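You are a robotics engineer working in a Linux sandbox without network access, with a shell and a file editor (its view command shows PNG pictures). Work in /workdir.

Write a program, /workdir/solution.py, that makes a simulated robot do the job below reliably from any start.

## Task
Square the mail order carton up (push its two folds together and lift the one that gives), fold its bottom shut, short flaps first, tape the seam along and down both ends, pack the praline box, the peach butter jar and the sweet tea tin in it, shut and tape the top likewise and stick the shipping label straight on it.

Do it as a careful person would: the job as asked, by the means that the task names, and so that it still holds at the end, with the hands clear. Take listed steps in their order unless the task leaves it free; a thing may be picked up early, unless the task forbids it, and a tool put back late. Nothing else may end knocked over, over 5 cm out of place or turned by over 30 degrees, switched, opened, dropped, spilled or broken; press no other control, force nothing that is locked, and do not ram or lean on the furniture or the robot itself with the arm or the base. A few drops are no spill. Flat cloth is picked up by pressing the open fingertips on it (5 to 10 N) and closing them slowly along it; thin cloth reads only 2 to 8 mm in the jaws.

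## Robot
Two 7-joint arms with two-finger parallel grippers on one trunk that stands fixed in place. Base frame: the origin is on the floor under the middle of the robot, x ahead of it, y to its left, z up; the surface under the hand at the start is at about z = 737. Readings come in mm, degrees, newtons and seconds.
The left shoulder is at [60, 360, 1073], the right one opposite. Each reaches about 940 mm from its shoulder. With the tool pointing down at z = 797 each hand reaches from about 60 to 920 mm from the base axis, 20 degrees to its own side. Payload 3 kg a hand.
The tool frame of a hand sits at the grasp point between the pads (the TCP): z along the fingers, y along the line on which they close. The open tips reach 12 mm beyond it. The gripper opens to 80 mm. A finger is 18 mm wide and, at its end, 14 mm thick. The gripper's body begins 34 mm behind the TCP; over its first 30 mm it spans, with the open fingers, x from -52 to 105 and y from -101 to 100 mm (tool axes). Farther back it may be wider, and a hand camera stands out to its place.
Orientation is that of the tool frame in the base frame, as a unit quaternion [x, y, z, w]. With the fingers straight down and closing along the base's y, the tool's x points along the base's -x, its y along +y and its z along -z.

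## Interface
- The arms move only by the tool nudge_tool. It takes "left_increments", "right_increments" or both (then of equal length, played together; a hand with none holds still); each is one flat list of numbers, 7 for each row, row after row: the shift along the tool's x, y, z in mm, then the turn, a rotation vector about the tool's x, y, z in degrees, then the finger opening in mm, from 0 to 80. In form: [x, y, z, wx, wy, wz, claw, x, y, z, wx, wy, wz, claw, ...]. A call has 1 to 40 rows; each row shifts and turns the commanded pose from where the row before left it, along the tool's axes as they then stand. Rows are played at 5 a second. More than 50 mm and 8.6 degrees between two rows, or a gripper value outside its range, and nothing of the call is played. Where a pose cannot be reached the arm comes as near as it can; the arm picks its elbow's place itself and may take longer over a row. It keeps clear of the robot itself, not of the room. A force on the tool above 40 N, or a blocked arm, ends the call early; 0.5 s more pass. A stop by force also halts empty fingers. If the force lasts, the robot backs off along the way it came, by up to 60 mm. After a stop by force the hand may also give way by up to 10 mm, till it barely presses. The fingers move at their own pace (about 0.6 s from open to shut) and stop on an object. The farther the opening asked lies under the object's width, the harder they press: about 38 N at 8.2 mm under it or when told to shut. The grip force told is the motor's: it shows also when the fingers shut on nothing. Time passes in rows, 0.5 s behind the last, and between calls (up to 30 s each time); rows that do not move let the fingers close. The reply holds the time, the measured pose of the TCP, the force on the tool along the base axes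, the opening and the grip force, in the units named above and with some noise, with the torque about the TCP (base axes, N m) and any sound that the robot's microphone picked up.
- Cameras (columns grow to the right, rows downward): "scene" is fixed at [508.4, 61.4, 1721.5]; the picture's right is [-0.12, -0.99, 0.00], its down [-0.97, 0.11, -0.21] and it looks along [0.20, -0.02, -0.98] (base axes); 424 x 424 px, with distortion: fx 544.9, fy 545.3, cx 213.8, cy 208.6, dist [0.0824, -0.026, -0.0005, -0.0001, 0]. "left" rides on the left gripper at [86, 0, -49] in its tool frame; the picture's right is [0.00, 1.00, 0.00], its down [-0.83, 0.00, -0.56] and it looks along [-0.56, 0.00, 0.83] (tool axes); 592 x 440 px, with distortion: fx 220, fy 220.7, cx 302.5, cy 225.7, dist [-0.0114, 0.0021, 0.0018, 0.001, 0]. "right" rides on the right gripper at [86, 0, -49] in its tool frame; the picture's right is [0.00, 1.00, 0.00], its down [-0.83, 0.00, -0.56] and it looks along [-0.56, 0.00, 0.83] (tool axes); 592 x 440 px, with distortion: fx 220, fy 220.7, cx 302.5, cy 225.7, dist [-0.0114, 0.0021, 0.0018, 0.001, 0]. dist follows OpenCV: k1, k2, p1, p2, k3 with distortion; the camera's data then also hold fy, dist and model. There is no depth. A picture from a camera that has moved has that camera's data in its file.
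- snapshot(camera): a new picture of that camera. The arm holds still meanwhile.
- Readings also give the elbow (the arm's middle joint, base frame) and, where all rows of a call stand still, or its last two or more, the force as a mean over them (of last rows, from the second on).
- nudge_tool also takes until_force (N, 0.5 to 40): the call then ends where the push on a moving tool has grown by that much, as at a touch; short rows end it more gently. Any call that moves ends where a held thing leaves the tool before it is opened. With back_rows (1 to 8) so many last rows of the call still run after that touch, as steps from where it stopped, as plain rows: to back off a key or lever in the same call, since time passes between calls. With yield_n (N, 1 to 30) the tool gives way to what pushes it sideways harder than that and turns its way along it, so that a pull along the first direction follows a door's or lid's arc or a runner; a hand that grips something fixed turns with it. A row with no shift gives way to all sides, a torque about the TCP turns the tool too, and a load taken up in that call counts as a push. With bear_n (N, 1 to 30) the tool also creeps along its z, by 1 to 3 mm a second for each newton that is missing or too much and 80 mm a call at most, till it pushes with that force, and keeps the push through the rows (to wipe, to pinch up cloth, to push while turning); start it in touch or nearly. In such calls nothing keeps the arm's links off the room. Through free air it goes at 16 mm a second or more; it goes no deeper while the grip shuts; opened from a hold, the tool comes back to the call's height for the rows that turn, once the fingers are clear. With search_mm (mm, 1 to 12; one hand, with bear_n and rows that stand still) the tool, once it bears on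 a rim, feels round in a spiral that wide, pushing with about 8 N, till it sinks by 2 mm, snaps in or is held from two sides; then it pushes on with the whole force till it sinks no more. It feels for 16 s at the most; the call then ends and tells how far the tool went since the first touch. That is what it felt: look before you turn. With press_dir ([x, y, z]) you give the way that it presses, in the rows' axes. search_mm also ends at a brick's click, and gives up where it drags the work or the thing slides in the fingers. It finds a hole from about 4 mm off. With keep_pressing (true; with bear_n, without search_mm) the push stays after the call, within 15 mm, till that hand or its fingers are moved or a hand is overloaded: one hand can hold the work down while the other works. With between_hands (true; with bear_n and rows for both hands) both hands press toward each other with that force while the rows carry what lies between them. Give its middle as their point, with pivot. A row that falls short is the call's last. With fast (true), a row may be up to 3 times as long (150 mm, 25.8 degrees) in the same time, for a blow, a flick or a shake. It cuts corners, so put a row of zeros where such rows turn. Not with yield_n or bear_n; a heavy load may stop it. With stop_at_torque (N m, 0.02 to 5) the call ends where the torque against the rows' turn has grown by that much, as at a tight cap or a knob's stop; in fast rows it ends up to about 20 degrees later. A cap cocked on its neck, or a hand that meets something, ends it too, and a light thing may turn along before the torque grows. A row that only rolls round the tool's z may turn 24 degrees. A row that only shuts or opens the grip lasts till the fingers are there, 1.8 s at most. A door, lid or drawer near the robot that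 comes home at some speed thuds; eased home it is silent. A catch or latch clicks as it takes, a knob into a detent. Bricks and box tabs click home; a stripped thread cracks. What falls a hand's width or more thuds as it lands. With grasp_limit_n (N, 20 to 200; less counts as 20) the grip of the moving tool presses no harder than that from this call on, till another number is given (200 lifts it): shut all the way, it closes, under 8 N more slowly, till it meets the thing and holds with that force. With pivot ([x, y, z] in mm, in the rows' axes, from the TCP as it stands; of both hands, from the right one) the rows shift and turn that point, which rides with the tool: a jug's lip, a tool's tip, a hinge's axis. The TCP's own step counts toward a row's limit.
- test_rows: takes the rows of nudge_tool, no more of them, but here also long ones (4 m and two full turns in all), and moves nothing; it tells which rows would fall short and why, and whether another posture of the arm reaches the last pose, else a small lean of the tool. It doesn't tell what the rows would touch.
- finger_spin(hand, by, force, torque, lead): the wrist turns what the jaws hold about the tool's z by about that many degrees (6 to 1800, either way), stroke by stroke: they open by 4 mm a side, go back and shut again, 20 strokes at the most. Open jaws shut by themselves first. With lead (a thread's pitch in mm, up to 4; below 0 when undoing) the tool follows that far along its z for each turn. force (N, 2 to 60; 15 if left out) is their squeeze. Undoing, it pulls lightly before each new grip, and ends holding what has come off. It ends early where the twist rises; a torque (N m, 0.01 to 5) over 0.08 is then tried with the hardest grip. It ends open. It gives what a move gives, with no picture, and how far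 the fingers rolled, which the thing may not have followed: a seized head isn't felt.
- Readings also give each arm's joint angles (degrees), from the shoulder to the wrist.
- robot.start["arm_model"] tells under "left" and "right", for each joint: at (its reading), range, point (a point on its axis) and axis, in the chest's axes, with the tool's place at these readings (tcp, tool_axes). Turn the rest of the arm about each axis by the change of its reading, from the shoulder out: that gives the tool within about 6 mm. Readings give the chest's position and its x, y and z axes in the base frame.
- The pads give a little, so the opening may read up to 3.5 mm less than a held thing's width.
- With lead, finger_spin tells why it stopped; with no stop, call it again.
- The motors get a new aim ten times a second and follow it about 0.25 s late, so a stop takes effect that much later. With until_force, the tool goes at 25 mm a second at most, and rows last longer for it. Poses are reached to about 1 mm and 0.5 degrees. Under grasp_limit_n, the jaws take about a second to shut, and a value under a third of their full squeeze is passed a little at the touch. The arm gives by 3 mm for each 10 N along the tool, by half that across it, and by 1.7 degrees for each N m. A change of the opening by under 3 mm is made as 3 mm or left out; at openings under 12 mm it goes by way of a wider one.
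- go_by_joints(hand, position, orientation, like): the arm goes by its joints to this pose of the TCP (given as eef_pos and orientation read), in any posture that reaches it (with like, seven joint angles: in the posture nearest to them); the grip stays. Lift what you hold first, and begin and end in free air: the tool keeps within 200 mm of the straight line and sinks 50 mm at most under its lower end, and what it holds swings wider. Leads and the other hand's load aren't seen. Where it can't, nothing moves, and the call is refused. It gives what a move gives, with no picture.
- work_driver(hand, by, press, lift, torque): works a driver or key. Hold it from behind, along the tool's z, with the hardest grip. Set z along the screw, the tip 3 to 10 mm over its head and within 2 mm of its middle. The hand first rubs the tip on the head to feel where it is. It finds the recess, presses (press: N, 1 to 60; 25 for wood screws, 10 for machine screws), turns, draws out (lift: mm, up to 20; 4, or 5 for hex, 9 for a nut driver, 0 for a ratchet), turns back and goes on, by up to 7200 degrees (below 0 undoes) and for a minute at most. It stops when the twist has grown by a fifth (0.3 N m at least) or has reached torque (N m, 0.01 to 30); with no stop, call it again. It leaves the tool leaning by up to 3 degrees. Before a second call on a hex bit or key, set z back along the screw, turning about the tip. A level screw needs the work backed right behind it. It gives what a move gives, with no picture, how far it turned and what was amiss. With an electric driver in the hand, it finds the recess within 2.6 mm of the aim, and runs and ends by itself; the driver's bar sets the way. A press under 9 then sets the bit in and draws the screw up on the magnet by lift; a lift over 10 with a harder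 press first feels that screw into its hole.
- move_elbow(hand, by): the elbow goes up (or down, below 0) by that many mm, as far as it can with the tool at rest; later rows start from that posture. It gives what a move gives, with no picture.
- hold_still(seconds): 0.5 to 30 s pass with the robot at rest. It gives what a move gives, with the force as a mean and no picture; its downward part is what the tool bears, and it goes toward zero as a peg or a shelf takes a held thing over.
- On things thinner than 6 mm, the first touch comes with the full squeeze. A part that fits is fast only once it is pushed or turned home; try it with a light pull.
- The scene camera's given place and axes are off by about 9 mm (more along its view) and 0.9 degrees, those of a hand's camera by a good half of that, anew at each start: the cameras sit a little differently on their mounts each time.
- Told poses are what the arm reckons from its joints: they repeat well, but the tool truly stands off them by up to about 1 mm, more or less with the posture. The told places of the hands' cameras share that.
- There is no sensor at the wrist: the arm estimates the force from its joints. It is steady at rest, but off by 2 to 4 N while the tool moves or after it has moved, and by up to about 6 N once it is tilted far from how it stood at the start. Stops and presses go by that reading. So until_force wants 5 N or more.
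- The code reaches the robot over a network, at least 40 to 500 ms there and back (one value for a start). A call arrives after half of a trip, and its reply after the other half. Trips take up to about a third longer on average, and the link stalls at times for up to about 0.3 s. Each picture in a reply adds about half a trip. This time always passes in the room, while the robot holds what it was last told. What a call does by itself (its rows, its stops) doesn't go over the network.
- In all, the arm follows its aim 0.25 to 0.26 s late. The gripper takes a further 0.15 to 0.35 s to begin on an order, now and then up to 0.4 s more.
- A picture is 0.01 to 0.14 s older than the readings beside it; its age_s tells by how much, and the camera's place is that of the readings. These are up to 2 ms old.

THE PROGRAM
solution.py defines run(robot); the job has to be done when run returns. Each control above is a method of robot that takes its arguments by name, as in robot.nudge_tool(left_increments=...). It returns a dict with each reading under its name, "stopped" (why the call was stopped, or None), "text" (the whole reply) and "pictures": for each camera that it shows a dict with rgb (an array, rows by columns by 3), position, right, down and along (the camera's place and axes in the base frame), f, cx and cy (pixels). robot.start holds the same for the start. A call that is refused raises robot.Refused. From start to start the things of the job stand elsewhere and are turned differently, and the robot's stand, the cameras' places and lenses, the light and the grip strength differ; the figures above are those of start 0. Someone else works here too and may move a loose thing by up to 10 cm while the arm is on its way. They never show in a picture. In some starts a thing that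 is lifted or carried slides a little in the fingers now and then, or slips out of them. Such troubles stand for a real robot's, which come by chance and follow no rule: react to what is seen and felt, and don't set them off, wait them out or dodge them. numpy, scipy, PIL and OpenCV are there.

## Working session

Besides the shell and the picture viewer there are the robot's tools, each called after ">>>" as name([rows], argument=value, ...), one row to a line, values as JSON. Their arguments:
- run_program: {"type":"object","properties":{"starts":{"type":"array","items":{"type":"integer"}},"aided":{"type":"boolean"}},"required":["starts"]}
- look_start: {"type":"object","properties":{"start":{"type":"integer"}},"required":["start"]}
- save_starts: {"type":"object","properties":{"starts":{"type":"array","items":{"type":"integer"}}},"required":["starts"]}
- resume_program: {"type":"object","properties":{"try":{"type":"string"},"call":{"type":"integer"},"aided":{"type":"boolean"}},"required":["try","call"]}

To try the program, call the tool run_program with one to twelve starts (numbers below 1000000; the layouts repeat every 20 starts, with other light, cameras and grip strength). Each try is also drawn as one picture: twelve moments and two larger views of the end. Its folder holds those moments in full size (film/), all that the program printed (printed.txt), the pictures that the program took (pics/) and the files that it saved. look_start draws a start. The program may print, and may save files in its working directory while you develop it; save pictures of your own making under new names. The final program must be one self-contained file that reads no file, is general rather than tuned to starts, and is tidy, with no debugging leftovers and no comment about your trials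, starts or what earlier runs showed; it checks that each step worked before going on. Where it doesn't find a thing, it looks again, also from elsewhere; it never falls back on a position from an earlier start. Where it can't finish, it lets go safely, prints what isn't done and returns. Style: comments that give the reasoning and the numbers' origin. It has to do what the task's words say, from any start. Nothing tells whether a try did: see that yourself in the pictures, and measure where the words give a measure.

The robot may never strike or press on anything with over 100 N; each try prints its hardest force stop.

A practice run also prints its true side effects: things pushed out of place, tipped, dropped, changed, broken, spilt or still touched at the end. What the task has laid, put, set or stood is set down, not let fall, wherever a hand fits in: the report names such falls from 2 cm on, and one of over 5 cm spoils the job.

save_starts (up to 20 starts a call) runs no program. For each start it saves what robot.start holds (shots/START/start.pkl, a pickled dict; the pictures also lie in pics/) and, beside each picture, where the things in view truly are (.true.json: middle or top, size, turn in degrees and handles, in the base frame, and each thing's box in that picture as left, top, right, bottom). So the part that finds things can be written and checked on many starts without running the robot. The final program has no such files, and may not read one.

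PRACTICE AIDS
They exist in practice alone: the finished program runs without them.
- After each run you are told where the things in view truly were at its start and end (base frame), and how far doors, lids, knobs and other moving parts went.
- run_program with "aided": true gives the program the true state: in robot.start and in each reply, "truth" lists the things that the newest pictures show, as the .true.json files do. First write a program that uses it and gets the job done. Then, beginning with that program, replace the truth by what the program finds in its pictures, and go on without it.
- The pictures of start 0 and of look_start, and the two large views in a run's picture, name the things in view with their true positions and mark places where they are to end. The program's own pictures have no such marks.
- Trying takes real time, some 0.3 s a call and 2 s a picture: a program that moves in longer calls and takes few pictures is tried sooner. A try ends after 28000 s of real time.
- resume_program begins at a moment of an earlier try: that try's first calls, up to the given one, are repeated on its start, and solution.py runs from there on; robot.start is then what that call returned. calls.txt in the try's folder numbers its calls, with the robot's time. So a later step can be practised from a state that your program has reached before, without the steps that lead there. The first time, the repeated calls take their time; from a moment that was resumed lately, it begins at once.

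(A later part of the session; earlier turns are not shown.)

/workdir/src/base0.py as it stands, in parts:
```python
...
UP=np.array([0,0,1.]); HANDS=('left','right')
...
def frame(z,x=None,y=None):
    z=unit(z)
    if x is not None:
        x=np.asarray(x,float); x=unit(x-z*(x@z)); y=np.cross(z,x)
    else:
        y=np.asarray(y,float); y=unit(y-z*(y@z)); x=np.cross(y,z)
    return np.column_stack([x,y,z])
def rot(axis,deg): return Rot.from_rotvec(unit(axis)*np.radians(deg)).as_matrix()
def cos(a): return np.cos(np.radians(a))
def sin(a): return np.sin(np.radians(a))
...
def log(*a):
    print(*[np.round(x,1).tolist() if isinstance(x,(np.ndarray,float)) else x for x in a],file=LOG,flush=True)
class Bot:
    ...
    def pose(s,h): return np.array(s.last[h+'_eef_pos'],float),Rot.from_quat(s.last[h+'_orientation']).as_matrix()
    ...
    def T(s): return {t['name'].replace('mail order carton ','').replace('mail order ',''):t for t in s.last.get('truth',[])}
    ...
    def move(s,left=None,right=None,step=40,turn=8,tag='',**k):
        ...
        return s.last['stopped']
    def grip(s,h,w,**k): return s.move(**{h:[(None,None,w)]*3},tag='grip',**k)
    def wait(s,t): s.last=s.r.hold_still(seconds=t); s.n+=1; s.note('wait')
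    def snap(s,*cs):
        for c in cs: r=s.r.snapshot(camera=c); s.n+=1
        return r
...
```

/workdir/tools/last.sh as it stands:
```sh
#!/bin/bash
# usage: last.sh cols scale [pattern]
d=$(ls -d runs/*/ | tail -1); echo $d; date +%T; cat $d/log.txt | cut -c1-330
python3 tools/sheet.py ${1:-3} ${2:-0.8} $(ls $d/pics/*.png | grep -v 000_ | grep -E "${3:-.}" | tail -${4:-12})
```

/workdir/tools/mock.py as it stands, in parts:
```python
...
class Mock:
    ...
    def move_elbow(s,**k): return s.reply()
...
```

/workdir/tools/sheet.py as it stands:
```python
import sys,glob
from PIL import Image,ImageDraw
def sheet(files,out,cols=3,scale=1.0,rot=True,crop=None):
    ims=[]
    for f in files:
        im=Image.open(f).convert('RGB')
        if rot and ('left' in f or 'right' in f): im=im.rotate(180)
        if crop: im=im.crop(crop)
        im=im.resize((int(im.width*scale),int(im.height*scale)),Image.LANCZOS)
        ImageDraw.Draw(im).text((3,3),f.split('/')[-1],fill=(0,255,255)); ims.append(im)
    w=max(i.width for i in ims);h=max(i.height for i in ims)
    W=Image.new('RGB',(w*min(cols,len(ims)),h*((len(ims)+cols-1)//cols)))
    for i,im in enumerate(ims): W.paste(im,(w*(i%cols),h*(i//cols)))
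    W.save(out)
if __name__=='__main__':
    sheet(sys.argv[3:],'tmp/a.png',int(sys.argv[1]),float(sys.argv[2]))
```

>>> resume_program(try="018_start1", call=69, aided=true)

```text
start 1: the program ran to its end; ended at 191 s after 14 calls; force stops 0; side effects: mo carton back bottom is still touched; mo carton left bottom is still touched; picture: runs/019_start1/film.png
truly, at the start (base frame, mm): mail order carton middle [709.0, -55.0, 744.0], turned -94.0 degrees; praline box middle [729.0, 164.0, 763.0], turned -61.0 degrees; mail order carton inside top [665.0, -52.0, 816.0], turned -94.0 degrees; peach butter jar middle [605.0, -369.0, 776.0], turned -84.0 degrees; sweet tea tin middle [617.0, 191.0, 776.0], turned -99.0 degrees; shipping label middle [832.0, 143.0, 818.0], turned -94.0 degrees; mail order carton back bottom flap middle [615.0, -189.0, 753.0], turned to 0.0 degrees (shut 90.0, open 0.0); mail order carton front bottom flap middle [623.0, -50.0, 744.0], turned to 0.0 degrees (shut 90.0, open 0.0); mail order carton back wall middle [701.0, -195.0, 753.0], turned to 178.0 degrees (shut 90.0, open 0.0); label feeder middle [863.0, 141.0, 780.0], turned -94.0 degrees; mail order carton left bottom flap middle [629.0, -20.0, 751.0], turned to 0.0 degrees (shut 90.0, open 0.0); mail order carton left wall middle [711.0, -25.0, 751.0], turned to 2.0 degrees (shut 90.0, open 0.0); mail order carton left top flap middle [794.0, -30.0, 751.0], turned to 0.0 degrees (shut 90.0, open 0.0); mail order carton back top flap middle [787.0, -200.0, 753.0], turned to 0.0 degrees (shut 90.0, open 0.0)
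truly, at the end (base frame, mm): mail order carton middle [713.0, -139.0, 864.0], turned 0.0 degrees; praline box middle [729.0, 164.0, 763.0], turned -61.0 degrees; mail order carton inside top [713.0, -67.0, 909.0], turned 0.0 degrees; peach butter jar middle [605.0, -369.0, 776.0], turned -84.0 degrees; sweet tea tin middle [603.0, 195.0, 776.0], turned -100.0 degrees; shipping label middle [832.0, 143.0, 818.0], turned -94.0 degrees; mail order carton left bottom flap middle [596.0, -69.0, 947.0], turned to 2.3 degrees (shut 90.0, open 0.0); mail order carton back bottom flap middle [680.0, 1.0, 950.0], turned to -0.1 degrees (shut 90.0, open 0.0); mail order carton right bottom flap middle [798.0, -68.0, 947.0], turned to -0.0 degrees (shut 90.0, open 0.0); mail order carton left wall middle [595.0, -69.0, 864.0], turned to 103.6 degrees (shut 90.0, open 0.0); mail order carton back wall middle [680.0, 1.0, 864.0], turned to 76.4 degrees (shut 90.0, open 0.0); mail order carton front bottom flap middle [713.0, -167.0, 937.0], turned to -51.7 degrees (shut 90.0, open 0.0); mail order carton right wall middle [798.0, -68.0, 864.0], turned to 103.6 degrees (shut 90.0, open 0.0); mail order carton left top flap middle [595.0, -70.0, 782.0], turned to 0.0 degrees (shut 90.0, open 0.0); mail order carton back top flap middle [680.0, 0.0, 778.0], turned to 0.6 degrees (shut 90.0, open 0.0); mail order carton right top flap middle [798.0, -69.0, 782.0], turned to -0.0 degrees (shut 90.0, open 0.0)
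truly, parts that move: mail order carton back bottom flap turns from 90 (shut) to 0 (open) degrees: 0 at the start, -3.2 to 0 on the way, -0.1 at the end; mail order carton front bottom flap turns from 90 (shut) to 0 (open) degrees: 0 at the start, -91.2 to 0.1 on the way, -51.7 at the end; mail order carton back wall turns from 90 (shut) to 0 (open) degrees: 178 at the start, 64.9 to 178 on the way, 76.4 at the end; mail order carton left bottom flap turns from 90 (shut) to 0 (open) degrees: 0 at the start, 0 to 11.2 on the way, 2.3 at the end; mail order carton left wall turns from 90 (shut) to 0 (open) degrees: 2 at the start, 2 to 115.1 on the way, 103.6 at the end; mail order carton left top flap turns from 90 (shut) to 0 (open) degrees: 0 at the start, 0 to 0 on the way, 0 at the end; mail order carton back top flap turns from 90 (shut) to 0 (open) degrees: 0 at the start, -0.6 to 1.1 on the way, 0.6 at the end; mail order carton right bottom flap turns from 90 (shut) to 0 (open) degrees: -0 at the start, -0 to -0 on the way, -0 at the end
```

```bash
cd /workdir && tools/last.sh 2 0.9 . 4
```

```text
runs/019_start1/
22:46:39
#1 grip t168.1 l: e[0.1,-0.1,0.0] F[0,0,0] w20.5 r: e[-0.1,1.0,0.0] F[-2,-4,0] w0.0 wall 83/97 b[0 -0 -52 -0] t[0 ? 1 1] ton [662,-143,864] y0 t90 
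#2  t169.2 l: e[0.0,1.9,-3.1] F[0,1,-1] w20.5 r: e[-0.1,1.1,0.1] F[-1,-2,0] w0.0 wall 83/97 b[0 -0 -52 -0] t[? -0 1 1] ton [662,-143,864] y0 t90 
#3 grip t170.8 l: e[0.2,1.5,-3.1] F[0,0,1] w3.5 r: e[0.2,0.8,0.0] F[0,-3,0] w0.0 wall 83/97 b[0 -0 -52 -0] t[? -0 1 1] ton [663,-141,864] y0 t90 
#4  t171.8 l: e[0.2,1.1,1.7] F[0,1,8] w3.5 r: e[0.0,0.8,0.2] F[0,-3,0] w0.0 wall 83/97 b[0 -0 -52 -0] t[? -0 1 1] ton [663,-141,864] y0 t90 
#5  t176.5 l: e[0.2,1.0,1.6] F[-1,0,8] w3.5 r: e[0.3,0.8,-0.3] F[1,0,2] w0.0 wall 83/97 b[0 -0 -52 -0] t[0 -0 ? 1] ton [663,-142,864] y0 t90 
#6 f30 t178.8 l: e[0.2,0.8,1.6] F[-1,0,8] w3.5 r: e[0.5,0.6,0.9] F[-2,-1,1] w0.0 wall 97/83 b[4 -0 -52 -0] t[0 -0 ? 1] ton [698,-142,864] y0 t90 
#7 f60 t180.7 l: e[0.3,0.9,1.6] F[-1,1,9] w3.5 r: e[0.4,0.2,0.2] F[-2,0,0] w0.0 wall 111/69 b[6 -0 -52 -0] t[0 -0 ? 1] ton [730,-134,864] y0 t90 
#8 f90 t182.6 l: e[0.6,2.9,1.5] F[1,4,6] w3.5 r: e[0.7,3.3,19.4] F[-14,-5,33] w0.0 wall 115/65 b[10 -0 -52 -2] t[0 ? 1 1] ton [739,-130,864] y0 t90 
#9 wait t187.3 l: e[0.7,2.8,1.5] F[1,4,6] w3.5 r: e[1.2,3.2,19.2] F[-13,-4,32] w0.0 wall 115/65 b[11 -0 -52 -3] t[0 ? 1 0] ton [740,-130,864] y0 t90 
#12 f40 t190.4 l: e[0.8,0.9,1.5] F[0,1,7] w3.5 r: e[0.6,0.9,0.2] F[0,-2,-1] w0.0 wall 104/76 b[2 -0 -52 -0] t[0 -0 ? 1] ton [713,-139,864] y0 t90 
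left bottom flap [596.0, -69.0, 947.0] [595.0, -69.0, 911.0]
back bottom flap [680.0, 1.0, 950.0] [680.0, 1.0, 915.0]
right bottom flap [798.0, -68.0, 947.0] [798.0, -69.0, 911.0]
front bottom flap [713.0, -167.0, 937.0] [713.0, -139.0, 915.0]
left top flap [595.0, -70.0, 782.0] [595.0, -69.0, 817.0]
back top flap [680.0, 0.0, 778.0] [680.0, 1.0, 813.0]
right top flap [798.0, -69.0, 782.0] [798.0, -69.0, 817.0]
```

View /workdir/tmp/a.png

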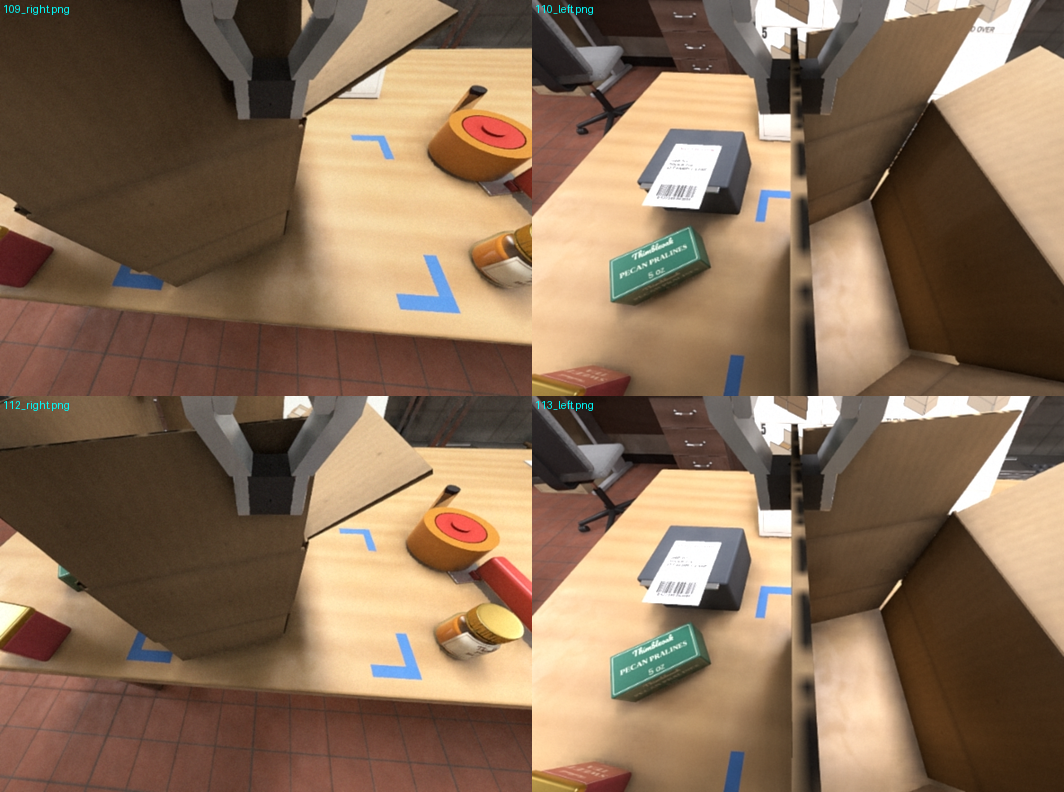

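```bash
cd /workdir && cat > exp/e15.py <<'E'
def run(robot):
    b=Bot(robot); b.g['right']=0
    ex=np.array([1,0,0.]); ey=np.cross(UP,ex); c=np.array([671,-71,743.]); H=172
    B=lambda x,y,z:c+x*ex+y*ey+z*UP
    b.grip('left',20); b.move(left=(b.cmd['left'][0]+60*UP,None)); b.snap('scene','left')
    def piv():
        log(*[f"{k[:2]}{np.int_(t['pivot']).tolist()}" for k,t in b.T().items() if 'bottom flap' in k])
    piv(); T=b.T()
    if 'MOCK' not in globals(): c[:2]=(np.array(T['left bottom flap']['pivot'])+T['right bottom flap']['pivot'])[:2]/2
    RL=frame(-UP*cos(25)-ey*sin(25),x=-ey); edge=np.array([-8.7,0,12.])
    def top(out,dist,h,a,r):
        d=UP*cos(a)-out*sin(a); n=out*cos(a)+UP*sin(a)
        return B(0,0,h)+dist*out+r*d+3.5*n
    for s in(-1,1):
        F=lambda a,up=0:(top(s*ex,100,H-3.5,a,70-np.interp(a,[0,20,60],[5,5,0]))-28*ey-RL@edge+up*UP,RL,0)
        b.move(left=F(0,40)); b.move(left=F(0,10),step=10); b.snap('left'); b.move(left=F(0),step=3,tag='on')
        for a0,a1 in((0,15),(15,40),(40,70),(70,95)):
            b.move(left=[F(a) for a in np.linspace(a0,a1,7)[1:]],tag=f'f{a1}')
        b.wait(3); b.snap('left')
        b.move(left=[F(a) for a in (80,65,50)]+[F(45,50)],step=10,tag='off'); piv()
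    b.snap('left','scene')
E
cat src/base0.py exp/e15.py > solution.py; python3 tools/mock.py 017_start1 49
```

```text
5  [21, 20, 20, 105, 19, 42, 117] [10, -7, -12, 130, -2, 57, -87] 
6  [29, 21, 11, 106, 24, 40, 112] [10, -7, -12, 130, -2, 57, -87] 
16  [26, 75, 20, 27, 2, 84, 119] [10, -7, -12, 130, -2, 57, -87] {'left MOCK short': 'row 3 160mm 17deg'}
17  [21, 67, 23, 29, 0, 73, 119] [10, -7, -12, 130, -2, 57, -87] {'left MOCK short': 'row 3 11mm 0deg'}
19 on [21, 67, 24, 30, -1, 72, 118] [10, -7, -12, 130, -2, 57, -87] {'left MOCK short': 'row 3 10mm 1deg'}
20 f15 [23, 59, 14, 44, 10, 65, 116] [10, -7, -12, 130, -2, 57, -87] {'left MOCK short': 'row 1 30mm 3deg'}
mock done 34
```

>>> resume_program(try="017_start1", call=49, aided=true)

```text
start 1: the program crashed; ended at 150 s after 16 calls; force stops 0; side effects: none; picture: runs/020_start1/film.png
truly, at the start (base frame, mm): mail order carton middle [709.0, -55.0, 744.0], turned -94.0 degrees; praline box middle [729.0, 164.0, 763.0], turned -61.0 degrees; mail order carton inside top [665.0, -52.0, 816.0], turned -94.0 degrees; peach butter jar middle [605.0, -369.0, 776.0], turned -84.0 degrees; sweet tea tin middle [617.0, 191.0, 776.0], turned -99.0 degrees; shipping label middle [832.0, 143.0, 818.0], turned -94.0 degrees; mail order carton back bottom flap middle [615.0, -189.0, 753.0], turned to 0.0 degrees (shut 90.0, open 0.0); mail order carton front bottom flap middle [623.0, -50.0, 744.0], turned to 0.0 degrees (shut 90.0, open 0.0); mail order carton back wall middle [701.0, -195.0, 753.0], turned to 178.0 degrees (shut 90.0, open 0.0); label feeder middle [863.0, 141.0, 780.0], turned -94.0 degrees; mail order carton left bottom flap middle [629.0, -20.0, 751.0],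 turned to 0.0 degrees (shut 90.0, open 0.0); mail order carton left wall middle [711.0, -25.0, 751.0], turned to 2.0 degrees (shut 90.0, open 0.0); mail order carton left top flap middle [794.0, -30.0, 751.0], turned to 0.0 degrees (shut 90.0, open 0.0); mail order carton back top flap middle [787.0, -200.0, 753.0], turned to 0.0 degrees (shut 90.0, open 0.0)
truly, at the end (base frame, mm): mail order carton middle [660.0, -138.0, 864.0], turned -2.0 degrees; praline box middle [729.0, 164.0, 763.0], turned -61.0 degrees; peach butter jar middle [605.0, -369.0, 776.0], turned -84.0 degrees; sweet tea tin middle [603.0, 195.0, 776.0], turned -100.0 degrees; mail order carton right bottom flap middle [767.0, -70.0, 947.0], turned to 0.0 degrees (shut 90.0, open 0.0); mail order carton front bottom flap middle [660.0, -138.0, 950.0], turned to -0.5 degrees (shut 90.0, open 0.0); mail order carton back bottom flap middle [670.0, 5.0, 950.0], turned to -0.2 degrees (shut 90.0, open 0.0); mail order carton right wall middle [767.0, -69.0, 864.0], turned to 87.4 degrees (shut 90.0, open 0.0); mail order carton left bottom flap middle [593.0, -65.0, 930.0], turned to 56.9 degrees (shut 90.0, open 0.0); mail order carton right top flap middle [767.0, -70.0, 782.0], turned to 0.0 degrees (shut 90.0, open 0.0); mail order carton front top flap middle [660.0, -138.0, 778.0], turned to -0.6 degrees (shut 90.0, open 0.0); mail order carton left top flap middle [563.0, -63.0, 782.0], turned to -0.0 degrees (shut 90.0, open 0.0); red tape gun middle [739.0, -444.0, 772.0], turned 6.0 degrees; label feeder middle [863.0, 141.0, 780.0], turned -94.0 degrees; carton leaflet middle [1063.0, -147.0, 875.0], turned -94.0 degrees
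truly, parts that move: mail order carton back bottom flap turns from 90 (shut) to 0 (open) degrees: 0 at the start, -0.2 to 0 on the way, -0.2 at the end; mail order carton front bottom flap turns from 90 (shut) to 0 (open) degrees: 0 at the start, -0.5 to 0.1 on the way, -0.5 at the end; mail order carton back wall turns from 90 (shut) to 0 (open) degrees: 178 at the start, 92.6 to 178 on the way, 92.6 at the end; mail order carton left bottom flap turns from 90 (shut) to 0 (open) degrees: 0 at the start, 0 to 100.2 on the way, 56.9 at the end; mail order carton left wall turns from 90 (shut) to 0 (open) degrees: 2 at the start, 2 to 87.4 on the way, 87.4 at the end; mail order carton left top flap turns from 90 (shut) to 0 (open) degrees: 0 at the start, 0 to 0 on the way, -0 at the end; mail order carton back top flap turns from 90 (shut) to 0 (open) degrees: 0 at the start, 0 to 2.7 on the way, 1.5 at the end; mail order carton right bottom flap turns from 90 (shut) to 0 (open) degrees: -0 at the start, -0 to -0 on the way, 0 at the end
Traceback (most recent call last):
  File "solution.py", line 95, in run
    b.move(left=F(0,40)); b.move(left=F(0,10),step=10); b.snap('left'); b.move(left=F(0),step=3,tag='on')
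    ~~~~~~^^^^^^^^^^^^^^
  File "solution.py", line 61, in move
    if any('out of reach' in x for x in s.last): raise RuntimeError('reach '+tag)
                                                 ^^^^^^^^^^^^^^^^^^^^^^^^^^^^^^^^
RuntimeError: reach
```

```bash
cd /workdir && tools/last.sh 3 0.8 . 6
```

```text
runs/020_start1/
22:48:39
#1 grip t124.7 l: e[0.1,0.1,-0.2] F[-1,2,0] w20.5 r: e[0.4,0.1,-0.2] F[-1,-1,0] w0.0 wall 86/94 b[-0 0 0 -0] t[0 -0 ? -0] ton [661,-142,864] y-1 t90 
#2  t125.9 l: e[0.4,0.9,-7.4] F[-1,1,0] w20.5 r: e[0.4,0.1,-0.2] F[-2,-3,1] w0.0 wall 86/94 b[-0 0 0 -0] t[0 -0 ? -0] ton [661,-142,864] y-1 t90 
ba[671, 2, 915] ri[768, -71, 911] le[564, -69, 911] fr[661, -142, 915]
#5  t129.8 l: e[0.4,0.3,-6.6] F[-1,1,0] w0.0 r: e[0.2,-0.2,-0.3] F[-1,-2,-1] w0.0 wall 86/94 b[-0 0 0 -0] t[0 ? 2 -0] ton [661,-142,864] y-1 t90 
#6  t131.3 l: e[0.3,0.7,-4.8] F[0,1,5] w0.0 r: e[0.3,0.1,-0.2] F[-1,-1,-1] w0.0 wall 86/94 b[0 0 0 -0] t[0 ? 2 -0] ton [661,-142,864] y-1 t90 
#8 on t133.1 l: e[2.0,0.5,4.9] F[0,2,22] w0.0 r: e[0.0,0.2,0.0] F[0,-1,-1] w0.0 wall 86/94 b[2 0 0 -0] t[0 -0 1 0] ton [661,-142,864] y-1 t90 
#9 f15 t135.0 l: e[1.0,0.6,4.1] F[0,-1,20] w0.0 r: e[0.1,0.1,0.0] F[0,-1,-1] w0.0 wall 86/94 b[15 0 0 -0] t[0 -0 0 1] ton [661,-141,864] y-1 t90 
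#10 f40 t136.9 l: e[0.8,0.7,-4.2] F[0,1,5] w0.0 r: e[0.4,0.1,-0.2] F[0,-1,-1] w0.0 wall 86/94 b[48 0 0 -0] t[0 -0 -1 3] ton [656,-138,867] y-1 t90 
#11 f70 t138.8 l: e[-0.8,1.1,-6.3] F[-1,2,2] w0.0 r: e[0.3,0.0,-0.1] F[0,-1,-1] w0.0 wall 87/93 b[74 0 -0 -0] t[-0 0 -1 2] ton [659,-138,864] y-1 t90 
#12 f95 t140.7 l: e[-1.2,1.3,-7.2] F[-3,-1,4] w0.0 r: e[0.3,0.0,-0.1] F[0,-1,-1] w0.0 wall 87/93 b[100 0 -0 -0] t[-0 0 -1 2] ton [662,-138,864] y-1 t90 
#13 wait t144.4 l: e[-1.2,1.4,-7.2] F[-2,-1,4] w0.0 r: e[0.3,0.0,-0.2] F[-1,-1,-1] w0.0 wall 87/93 b[100 0 -0 -0] t[-0 0 -1 2] ton [662,-138,864] y-1 t90 
#15 off t147.8 l: e[-0.5,1.5,-7.6] F[-1,1,-1] w0.0 r: e[0.4,0.0,-0.2] F[0,-1,-1] w0.0 wall 87/93 b[57 0 -0 -0] t[-0 0 -1 2] ton [660,-138,864] y-2 t90 
fr[660, -138, 915] le[563, -63, 911] ba[670, 5, 915] ri[767, -70, 911]
#16  t149.6 l: e[-8.8,1.1,-9.3] F[-1,1,0] w0.0 r: e[0.3,0.2,-0.1] F[-1,-3,0] w0.0 wall 87/93 b[57 0 -0 -0] t[-0 0 -1 2] ton [660,-138,864] y-2 t90 {'left hand out of reach, approached as far as the arm can': 'row 4 (row 4: joint 7 at its end (1 is at the shoulder); short by 9.0 mm and 0.0 degrees
```

View /workdir/tmp/a.png

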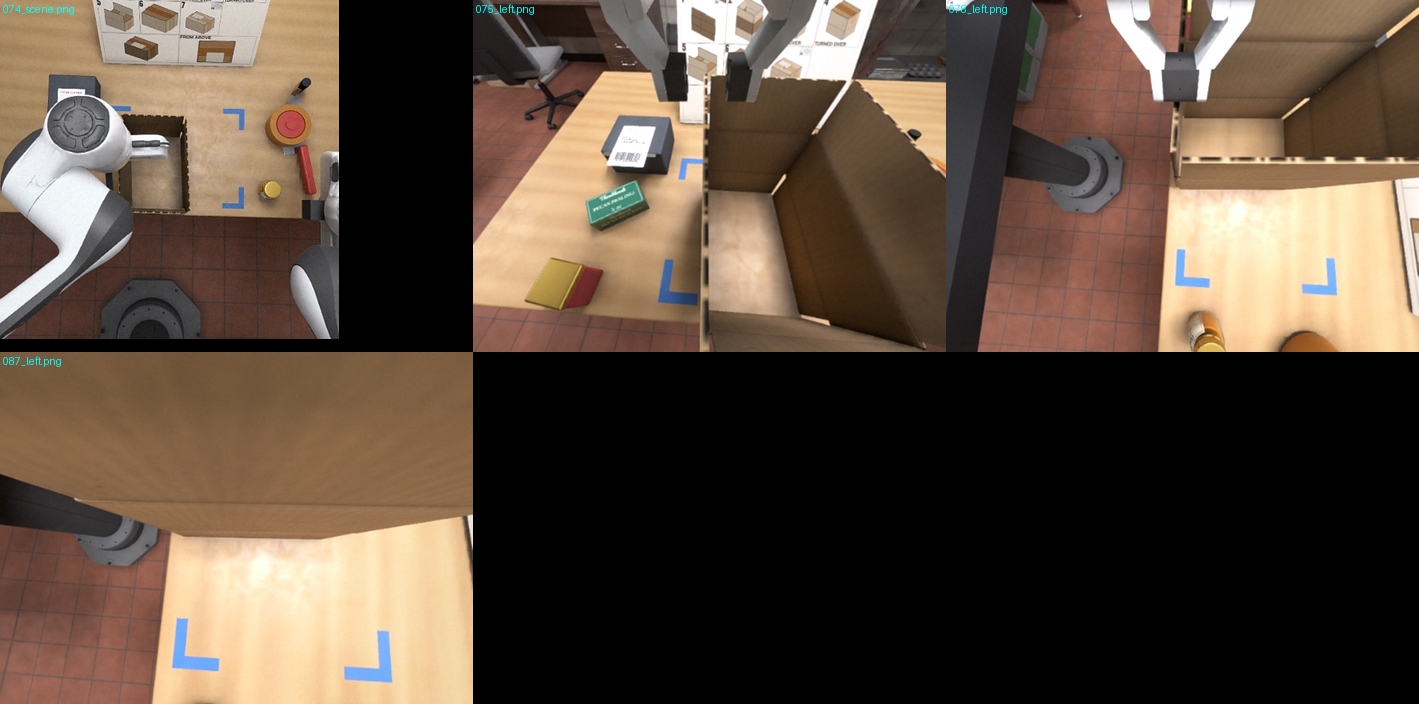

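```bash
cd /workdir && python3 - <<'E'
s=open('src/base0.py').read()
s=s.replace("    def grip(s","""    def sync(s):
        for h in HANDS: s.cmd[h]=s.pose(h)
    def elbow(s,h,by): s.last=s.r.move_elbow(hand=h,by=by); s.n+=1; s.cmd[h]=s.pose(h); log('elbow',s.last[h+'_joint angles'],s.last[h+'_elbow'])
    def grip(s""")
open('src/base0.py','w').write(s)
E
cat > exp/e16.py <<'E'
def run(robot):
    b=Bot(robot); b.g['right']=0
    ex=np.array([cos(-2),sin(-2),0.]); ey=np.cross(UP,ex); c=np.array([665,-66.5,743.]); H=172
    B=lambda x,y,z:c+x*ex+y*ey+z*UP
    b.elbow('left',-120)
    RL=frame(-UP*cos(25)-ey*sin(25),x=-ey); edge=np.array([-8.7,0,12.])
    def top(out,dist,h,a,r):
        d=UP*cos(a)-out*sin(a); n=out*cos(a)+UP*sin(a)
        return B(0,0,h)+dist*out+r*d+3.5*n
    RF=lambda a:rot(ey,-np.interp(a,[0,50],[8,0]))@RL
    F=lambda a,up=0:(top(ex,100,H-3.5,a,70-np.interp(a,[0,20,60],[5,5,0]))-28*ey-RF(a)@edge+up*UP,RF(a),0)
    b.move(left=F(0,10),step=10); b.move(left=F(0),step=3,tag='on')
    for a0,a1 in((0,15),(15,40),(40,70),(70,100)):
        b.move(left=[F(a) for a in np.linspace(a0,a1,7)[1:]],tag=f'f{a1}')
    b.wait(2)
    b.move(left=[F(a) for a in (80,65,50)]+[F(50,15)],step=10,tag='off')
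    M=lambda y,h,l:(lambda R:(B(0,y,H+h)-R@edge,R,80))(frame(-UP*cos(l)-ey*sin(l),x=-ey))
    b.move(left=[M(-28,60,25)]*5); b.snap('left')
    b.move(left=M(-28,-2,25),step=5,tag='both')
    RR=frame(-UP*cos(60)+ey*sin(60),x=UP)
    G=lambda a,r=50:(top(-ey,70,H,a,r)-70*ex-RR@[8.7,0,12],RR,0)
    b.move(right=[(G(0)[0]-100*ey+30*UP,RR),(G(0)[0]-15*ey,RR)]); b.snap('right','scene')
E
cat src/base0.py exp/e16.py > solution.py; V=1 python3 tools/mock.py 020_start1 64 | tail -3
```

```text
12 both [51, 43, -22, 83, 48, 51, 94] [10, -7, -12, 130, -2, 57, -87] 
13  [51, 43, -22, 83, 48, 51, 94] [10, 14, -4, 126, 75, 64, 46] 
mock done 27
```

```bash
cd /workdir && python3 - <<'E'
s=open('exp/e16.py').read()
s=s[:s.index("    RR=frame")]+"""    RR=frame(-UP*cos(55)+ey*sin(55),x=-ex)
    G=lambda a,r=50:(top(-ey,70,H,a,r)-80*ex-RR@[0,np.interp(a,[25,45],[14,-14]),12],RR,0)
    b.move(right=[(G(0)[0]-100*ey+30*UP,RR),(G(0)[0]-15*ey,RR)]); b.snap('right','scene')
    b.move(right=[G(a) for a in np.linspace(0,20,6)],step=5,tag='r20')
    b.move(right=[G(a) for a in np.linspace(20,32,4)],step=5,tag='r32'); b.snap('right')
    b.move(left=[M(-20,15,25),M(-10,60,25),M(20,110,25)],step=6,tag='up'); b.snap('right')
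    LL=frame(-UP*cos(55)-ey*sin(55),x=-ex)
    K=lambda a,r=50:(top(ey,70,H,a,r)+50*ex-LL@[0,np.interp(a,[25,45],[-14,14]),12],LL,0)
    b.move(left=[(B(30,150,H+160),LL,0),(K(0)[0]+25*ey,LL)])
    b.move(right=[G(a) for a in np.linspace(32,90,12)],step=5,tag='r90'); b.wait(2); b.snap('right')
    b.move(left=[K(a) for a in np.linspace(0,45,10)],step=5,tag='l45')
    b.move(left=[K(a) for a in np.linspace(45,90,10)],step=5,tag='l90'); b.wait(2); b.snap('right','left')
"""
open('exp/e16.py','w').write(s)
E
cat src/base0.py exp/e16.py > solution.py; python3 tools/mock.py 020_start1 64 | tail -3
```

```text
mock done 49
```

>>> resume_program(try="020_start1", call=65, aided=true)

```text
start 1: the program crashed; ended at 203 s after 26 calls; force stops 1, the hardest at 41 N; side effects: mo carton back bottom is still touched; mo carton front bottom is still touched; picture: runs/021_start1/film.png
truly, at the start (base frame, mm): mail order carton middle [709.0, -55.0, 744.0], turned -94.0 degrees; praline box middle [729.0, 164.0, 763.0], turned -61.0 degrees; mail order carton inside top [665.0, -52.0, 816.0], turned -94.0 degrees; peach butter jar middle [605.0, -369.0, 776.0], turned -84.0 degrees; sweet tea tin middle [617.0, 191.0, 776.0], turned -99.0 degrees; shipping label middle [832.0, 143.0, 818.0], turned -94.0 degrees; mail order carton back bottom flap middle [615.0, -189.0, 753.0], turned to 0.0 degrees (shut 90.0, open 0.0); mail order carton front bottom flap middle [623.0, -50.0, 744.0], turned to 0.0 degrees (shut 90.0, open 0.0); mail order carton back wall middle [701.0, -195.0, 753.0], turned to 178.0 degrees (shut 90.0, open 0.0); label feeder middle [863.0, 141.0, 780.0], turned -94.0 degrees; mail order carton left bottom flap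 middle [629.0, -20.0, 751.0], turned to 0.0 degrees (shut 90.0, open 0.0); mail order carton left wall middle [711.0, -25.0, 751.0], turned to 2.0 degrees (shut 90.0, open 0.0); mail order carton left top flap middle [794.0, -30.0, 751.0], turned to 0.0 degrees (shut 90.0, open 0.0); mail order carton back top flap middle [787.0, -200.0, 753.0], turned to 0.0 degrees (shut 90.0, open 0.0)
truly, at the end (base frame, mm): mail order carton middle [616.0, -96.0, 863.0], turned -43.0 degrees; praline box middle [729.0, 164.0, 763.0], turned -61.0 degrees; mail order carton inside top [660.0, -50.0, 918.0], turned -43.0 degrees; peach butter jar middle [605.0, -369.0, 776.0], turned -84.0 degrees; sweet tea tin middle [603.0, 195.0, 776.0], turned -100.0 degrees; shipping label middle [832.0, 143.0, 818.0], turned -94.0 degrees; mail order carton back bottom flap middle [703.0, -4.0, 969.0], turned to 5.0 degrees (shut 90.0, open 0.0); mail order carton front bottom flap middle [609.0, -103.0, 949.0], turned to 4.6 degrees (shut 90.0, open 0.0); mail order carton back wall middle [714.0, 7.0, 885.0], turned to 90.0 degrees (shut 90.0, open 0.0); mail order carton left bottom flap middle [606.0, -2.0, 939.0], turned to 57.0 degrees (shut 90.0, open 0.0); mail order carton right bottom flap middle [711.0, -102.0, 941.0], turned to 54.2 degrees (shut 90.0, open 0.0); mail order carton left wall middle [591.0, 25.0, 874.0], turned to 90.0 degrees (shut 90.0, open 0.0); mail order carton front top flap middle [625.0, -87.0, 778.0], turned to -0.7 degrees (shut 90.0, open 0.0); mail order carton back top flap middle [722.0, 16.0, 799.0], turned to 1.4 degrees (shut 90.0, open 0.0); mail order carton left top flap middle [600.0, 34.0, 792.0], turned to -0.0 degrees (shut 90.0,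 open 0.0); mail order carton right top flap middle [747.0, -106.0, 792.0], turned to 0.0 degrees (shut 90.0, open 0.0)
truly, parts that move: mail order carton back bottom flap turns from 90 (shut) to 0 (open) degrees: 0 at the start, -0.3 to 5.1 on the way, 5 at the end; mail order carton front bottom flap turns from 90 (shut) to 0 (open) degrees: 0 at the start, -0.5 to 7.8 on the way, 4.6 at the end; mail order carton back wall turns from 90 (shut) to 0 (open) degrees: 178 at the start, 87.8 to 178 on the way, 90 at the end; mail order carton left bottom flap turns from 90 (shut) to 0 (open) degrees: 0 at the start, 0 to 100.2 on the way, 57 at the end; mail order carton left wall turns from 90 (shut) to 0 (open) degrees: 2 at the start, 2 to 92.2 on the way, 90 at the end; mail order carton left top flap turns from 90 (shut) to 0 (open) degrees: 0 at the start, 0 to 0 on the way, -0 at the end; mail order carton back top flap turns from 90 (shut) to 0 (open) degrees: 0 at the start, 0 to 2.7 on the way, 1.4 at the end; mail order carton right bottom flap turns from 90 (shut) to 0 (open) degrees: -0 at the start, -0 to 97.8 on the way, 54.2 at the end
Traceback (most recent call last):
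  File "solution.py", line 113, in run
    b.move(left=[K(a) for a in np.linspace(45,90,10)],step=5,tag='l90'); b.wait(2); b.snap('right','left')
    ~~~~~~^^^^^^^^^^^^^^^^^^^^^^^^^^^^^^^^^^^^^^^^^^^^^^^^^^^^^^^^^^^^^
  File "solution.py", line 62, in move
    if s.last['stopped'] and 'until_force' not in k: raise RuntimeError(s.last['stopped'])
                                                     ^^^^^^^^^^^^^^^^^^^^^^^^^^^^^^^^^^^^^
RuntimeError: stopped in row 4 (left hand): the force on the tool passed its limit at 41 N (the readings are from after the stop); the commanded pose is now the measured one
```

```bash
cd /workdir && tools/last.sh 3 0.8 . 9
```

```text
runs/021_start1/
22:51:36
elbow [24.6, 67.4, 15.4, 24.6, 7.8, 76.9, 118.3] [344.1, 206.1, 1121.0]
#2  t152.0 l: e[0.3,0.2,-0.0] F[-2,1,1] w0.0 r: e[0.0,-0.3,0.0] F[0,-2,-1] w0.0 wall 87/93 b[57 0 -0 -0] t[? 0 -1 2] ton [660,-138,864] y-2 t90 
#3 on t153.5 l: e[1.0,-0.2,5.4] F[-1,1,7] w0.0 r: e[-0.1,-0.3,0.1] F[0,-2,-1] w0.0 wall 87/93 b[57 0 -0 -0] t[? 0 -1 2] ton [660,-138,864] y-2 t90 
#4 f15 t155.4 l: e[1.3,0.5,5.1] F[2,1,6] w0.0 r: e[0.0,-0.3,0.0] F[0,-2,-1] w0.0 wall 87/93 b[57 13 -0 -0] t[? 0 -0 2] ton [659,-138,864] y-2 t90 
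#5 f40 t157.3 l: e[1.0,-0.1,3.1] F[0,1,6] w0.0 r: e[0.1,-0.3,0.0] F[0,-1,0] w0.0 wall 88/92 b[57 37 -0 -0] t[? 0 0 1] ton [659,-139,864] y-2 t90 
#6 f70 t159.2 l: e[1.1,0.2,2.7] F[-1,2,4] w0.0 r: e[0.0,-0.3,0.0] F[0,-1,0] w0.0 wall 88/92 b[57 66 -0 -0] t[? 0 1 1] ton [659,-139,864] y-2 t90 
#7 f100 t161.1 l: e[0.4,0.2,1.9] F[1,1,5] w0.0 r: e[0.0,-0.3,0.0] F[0,-1,0] w0.0 wall 88/92 b[63 98 -0 -0] t[? 0 1 1] ton [659,-140,864] y-2 t90 
#8 wait t163.8 l: e[0.4,0.2,1.9] F[1,1,5] w0.0 r: e[0.0,-0.3,0.0] F[0,-1,0] w0.0 wall 88/92 b[63 98 -0 -0] t[? 0 1 1] ton [659,-140,864] y-2 t90 
#9 off t166.3 l: e[0.4,0.0,0.4] F[-1,0,-2] w0.0 r: e[0.1,-0.3,0.0] F[0,-1,0] w0.0 wall 88/92 b[57 54 -0 -0] t[? 0 1 1] ton [660,-140,864] y-1 t90 
#10  t168.2 l: e[0.2,0.4,-0.7] F[0,1,0] w79.7 r: e[0.1,-0.3,0.0] F[0,0,0] w0.0 wall 88/92 b[57 54 -0 -0] t[-0 0 1 ?] ton [660,-140,864] y-1 t90 
#12 both t171.9 l: e[0.7,0.1,2.3] F[1,0,4] w79.0 r: e[0.0,-0.3,0.0] F[0,0,0] w0.0 wall 87/93 b[88 87 -0 -0] t[-0 0 0 1] ton [649,-140,864] y-3 t90 
#13  t175.8 l: e[-0.0,-0.2,1.8] F[1,-1,3] w79.4 r: e[-0.8,-0.4,-0.1] F[-2,-4,-1] w0.0 wall 87/93 b[88 87 -0 -0] t[-0 0 1 1] ton [648,-140,864] y-3 t90 
#16 r20 t178.9 l: e[0.2,0.9,1.9] F[-1,2,3] w79.7 r: e[-0.9,-1.5,0.8] F[0,-6,3] w0.0 wall 91/89 b[88 87 8 -0] t[-0 0 -0 2] ton [648,-133,864] y-6 t90 
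#17 r32 t180.8 l: e[0.7,1.0,1.8] F[0,2,3] w80.0 r: e[-0.8,-1.1,-0.2] F[-1,-5,-4] w0.0 wall 92/88 b[89 88 4 -0] t[-0 0 0 1] ton [646,-122,864] y-14 t90 
#19 up t186.2 l: e[0.4,0.4,0.3] F[0,1,-1] w79.7 r: e[-1.0,-0.7,-0.2] F[-1,-4,-1] w0.0 wall 92/88 b[57 54 2 -0] t[-0 0 0 2] ton [645,-115,864] y-15 t90 
#21  t190.4 l: e[1.0,-0.2,0.2] F[-2,1,1] w0.0 r: e[-1.2,-0.2,-0.1] F[-1,-3,0] w0.0 wall 92/88 b[57 54 2 -0] t[-0 0 0 2] ton [645,-115,864] y-15 t90 
#22 r90 t194.1 l: e[2.3,3.3,0.4] F[2,4,1] w0.0 r: e[-0.5,-2.5,2.1] F[-2,-8,8] w0.0 wall 90/90 b[57 54 5 5] t[-0 0 -3 2] ton [640,-89,864] y-20 t90 
#23 wait t196.9 l: e[2.1,3.1,0.6] F[1,4,1] w0.0 r: e[-0.6,-2.1,1.8] F[-2,-8,8] w0.0 wall 90/90 b[57 54 5 5] t[-0 0 -3 2] ton [640,-89,864] y-20 t90 
#25 l45 t201.5 l: e[11.2,20.2,6.5] F[17,29,10] w0.0 r: e[-5.3,-12.1,-2.7] F[-24,-29,-2] w0.0 wall 90/90 b[57 54 5 5] t[-0 0 -7 1] ton [615,-97,863] y-43 t81 
#26 l90 t202.9 l: e[13.9,39.1,39.8] F[2,7,2] w0.0 r: e[-7.0,-14.3,-3.2] F[-7,-10,0] w0.0 wall 90/90 b[57 54 5 5] t[-0 0 -1 1] ton [616,-97,863] y-44 t81 {'stopped': 'row 4 (left hand): the force on the too', 'stops so far': '1, the hardest at 41 N'}
```

View /workdir/tmp/a.png

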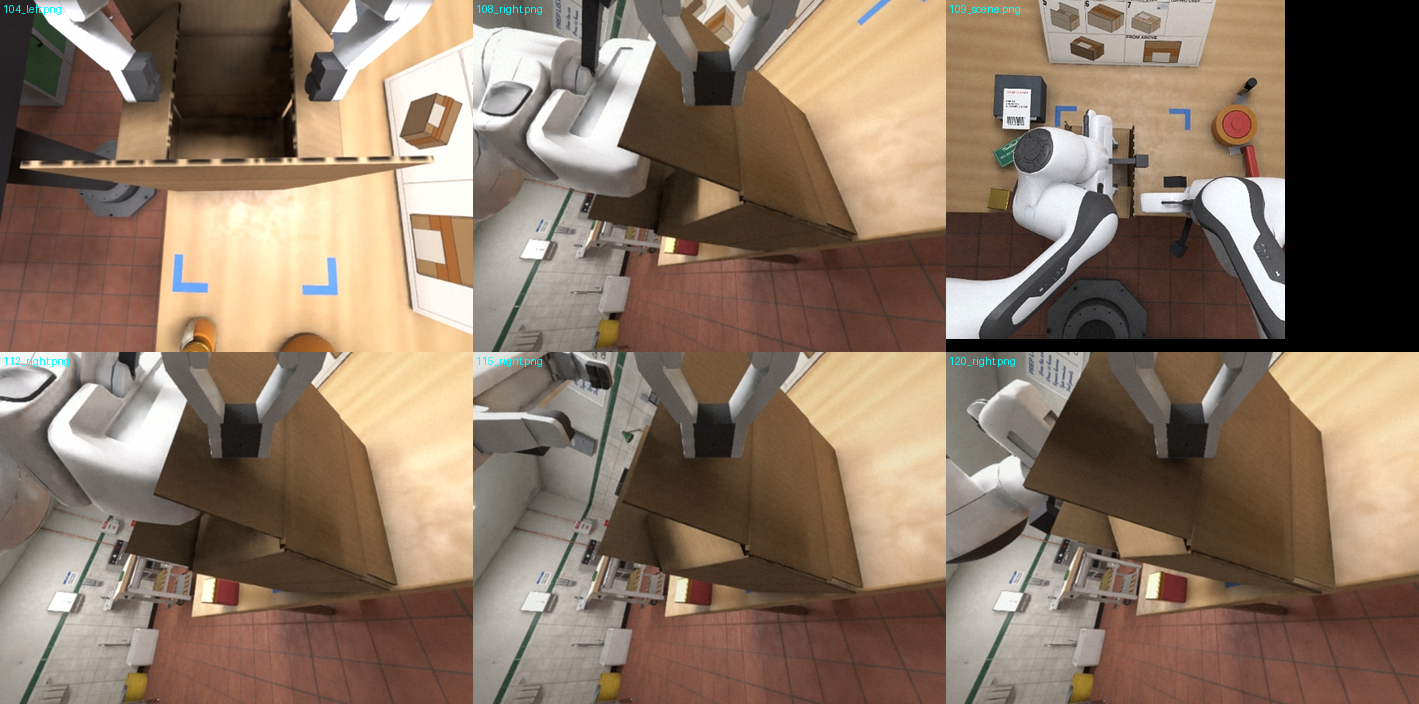

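```bash
cd /workdir && cat > exp/e17.py <<'E'
def run(robot):
    b=Bot(robot); b.g['right']=0
    ex=np.array([cos(-1),sin(-1),0.]); ey=np.cross(UP,ex); c=np.array([664,-68,743.]); H=172
    B=lambda x,y,z:c+x*ex+y*ey+z*UP
    edge=np.array([-8.7,0,12.])
    def top(out,dist,h,a,r,off=3.5):
        d=UP*cos(a)-out*sin(a); n=out*cos(a)+UP*sin(a)
        return B(0,0,h)+dist*out+r*d+off*n
    G=lambda a,x=-94:(top(-ey,71.7,H,a,38,0)+x*ex,frame(ex,x=UP*cos(a)+ey*sin(a)))
    b.move(right=[(B(-200,-200,H+80),frame(ex-UP+.5*ey,x=-ey),36),G(0,-150)]); b.snap('right')
    b.move(right=G(0),step=10); b.grip('right',0)
    M=lambda y,h,l,w=80,x=0:(lambda R:(B(x,y,H+h)-R@edge,R,w))(frame(-UP*cos(l)-ey*sin(l),x=-ey))
    b.move(left=M(-10,55,19)); b.move(left=M(-10,-3,19),step=5,tag='both'); b.snap('right')
    b.move(right=[G(a) for a in np.linspace(0,25,6)],tag='r25')
    b.move(right=[G(a) for a in np.linspace(25,42,4)],tag='r42'); b.snap('right')
    b.move(left=[M(-5,15,19),M(5,55,19),M(5,70,19,0)],step=8,tag='up')
    b.move(right=[G(a) for a in np.linspace(42,50,3)],tag='r50')
    F=lambda out,a,d,x=0:(lambda q:M((q-c)@ey,q[2]-c[2]-H,10,0,x))(top(out,70,H,a,70-d))
    b.move(left=[M(-14,60,10,0),F(-ey,48,3)],step=4,tag='on')
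    b.grip('right',12); b.move(right=G(50,-160),step=15,tag='out'); b.move(right=G(0,-200)); b.snap('right')
    b.move(left=[F(-ey,a,4) for a in np.linspace(48,90,9)],tag='r90'); b.wait(2); b.snap('right')
    b.move(left=[M(-10,60,10,0),M(0,100,10,0)],tag='up')
    R=frame(-UP,x=-ex)
    K=lambda a,up=0:(top(ey,70,H,a,70-np.interp(a,[0,20,60,90],[5,5,3,8]),2)+(12+up)*UP,R,0)
    b.move(left=K(0,30)); b.move(left=K(0),step=4,tag='on')
    for a0,a1 in((0,30),(30,60),(60,90)):
        b.move(left=[K(a) for a in np.linspace(a0,a1,8)[1:]],tag=f'l{a1}')
    b.wait(2); b.snap('right')
E
cat src/base0.py exp/e17.py > solution.py; V=1 python3 tools/mock.py 021_start1 76 | head -30
```

```text
1  [22, 36, 15, 84, 17, 48, 111] [-55, -99, 114, 158, 26, -33, -91] {'right MOCK short': 'row 18 9mm 2deg'}
3  [22, 36, 15, 84, 17, 48, 111] [-67, -99, 110, 149, 24, -33, -92] {'right MOCK short': 'row 5 11mm 4deg'}
4 grip [22, 36, 15, 84, 17, 48, 111] [-67, -99, 110, 149, 24, -33, -92] {'right MOCK short': 'row 2 11mm 4deg'}
5  [27, 36, 9, 84, 14, 51, 114] [-67, -99, 110, 149, 24, -33, -92] 
6 both [42, 40, -10, 85, 30, 49, 104] [-67, -99, 110, 149, 24, -33, -92] 
8 r25 [42, 40, -10, 85, 30, 49, 104] [-66, -99, 111, 147, 27, -33, -120] {'right MOCK short': 'row 5 4mm 1deg'}
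9 r42 [42, 40, -10, 85, 30, 49, 104] [-66, -99, 112, 145, 31, -33, -141] {'right MOCK short': 'row 1 2mm 1deg'}
11 up [48, 35, -21, 84, 34, 57, 104] [-66, -99, 112, 145, 31, -33, -141] 
12 r50 [48, 35, -21, 84, 34, 57, 104] [-66, -98, 113, 144, 34, -33, -153] 
13 on [57, 44, -31, 74, 33, 64, 109] [-66, -98, 113, 144, 34, -33, -153] 
14 grip [57, 44, -31, 74, 33, 64, 109] [-66, -98, 113, 144, 34, -33, -153] 
15 out [57, 44, -31, 74, 33, 64, 109] [-55, -93, 119, 152, 46, -31, -161] 
16  [57, 44, -31, 74, 33, 64, 109] [-48, -90, 121, 162, 46, -33, -108] 
18 r90 [59, 46, -35, 79, 38, 60, 104] [-48, -90, 121, 162, 46, -33, -108] 
19 wait [59, 46, -35, 79, 38, 60, 104] [-48, -90, 121, 162, 46, -33, -108] 
21 up [60, 41, -39, 75, 36, 70, 107] [-48, -90, 121, 162, 46, -33, -108] 
22  [49, 32, -24, 83, 13, 68, 22] [-48, -90, 121, 162, 46, -33, -108] 
23 on [45, 33, -19, 86, 11, 64, 23] [-48, -90, 121, 162, 46, -33, -108] 
24 l30 [44, 36, -15, 80, 10, 65, 27] [-48, -90, 121, 162, 46, -33, -108] 
25 l60 [43, 40, -12, 77, 9, 64, 29] [-48, -90, 121, 162, 46, -33, -108] 
26 l90 [42, 42, -10, 77, 8, 61, 30] [-48, -90, 121, 162, 46, -33, -108] 
27 wait [42, 42, -10, 77, 8, 61, 30] [-48, -90, 121, 162, 46, -33, -108] 
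mock done 43
```

```bash
cd /workdir && sed -i 's/(B(-200,-200,H+80),frame(ex-UP+.5\*ey,x=-ey),36)/(B(-180,-200,H+80),frame(.7*ex-UP-.5*ey,x=UP),36)/' exp/e17.py; cat src/base0.py exp/e17.py > solution.py; V=1 python3 tools/mock.py 021_start1 76 | head -14
```

```text
1  [22, 36, 15, 84, 17, 48, 111] [16, 8, 23, 155, -138, 78, -14] 
3  [22, 36, 15, 84, 17, 48, 111] [18, 12, 16, 147, -144, 74, -15] 
4 grip [22, 36, 15, 84, 17, 48, 111] [20, 12, 14, 147, -144, 74, -15] 
5  [27, 36, 9, 84, 14, 51, 114] [20, 12, 14, 147, -144, 74, -15] 
6 both [42, 40, -10, 85, 30, 49, 104] [20, 12, 14, 147, -144, 74, -15] 
8 r25 [42, 40, -10, 85, 30, 49, 104] [26, 14, 10, 145, -142, 74, -40] 
9 r42 [42, 40, -10, 85, 30, 49, 104] [30, 15, 7, 144, -140, 75, -57] 
11 up [48, 35, -21, 84, 34, 57, 104] [30, 15, 7, 144, -140, 75, -57] 
12 r50 [48, 35, -21, 84, 34, 57, 104] [32, 16, 6, 143, -140, 75, -65] 
13 on [57, 44, -31, 74, 33, 64, 109] [32, 16, 6, 143, -140, 75, -65] 
14 grip [57, 44, -31, 74, 33, 64, 109] [33, 16, 4, 143, -140, 74, -64] 
15 out [57, 44, -31, 74, 33, 64, 109] [39, 11, 6, 152, -133, 79, -63] 
16  [57, 44, -31, 74, 33, 64, 109] [40, 3, 7, 161, -131, 79, -12] 
18 r90 [59, 46, -35, 79, 38, 60, 104] [40, 3, 7, 161, -131, 79, -12] 
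```

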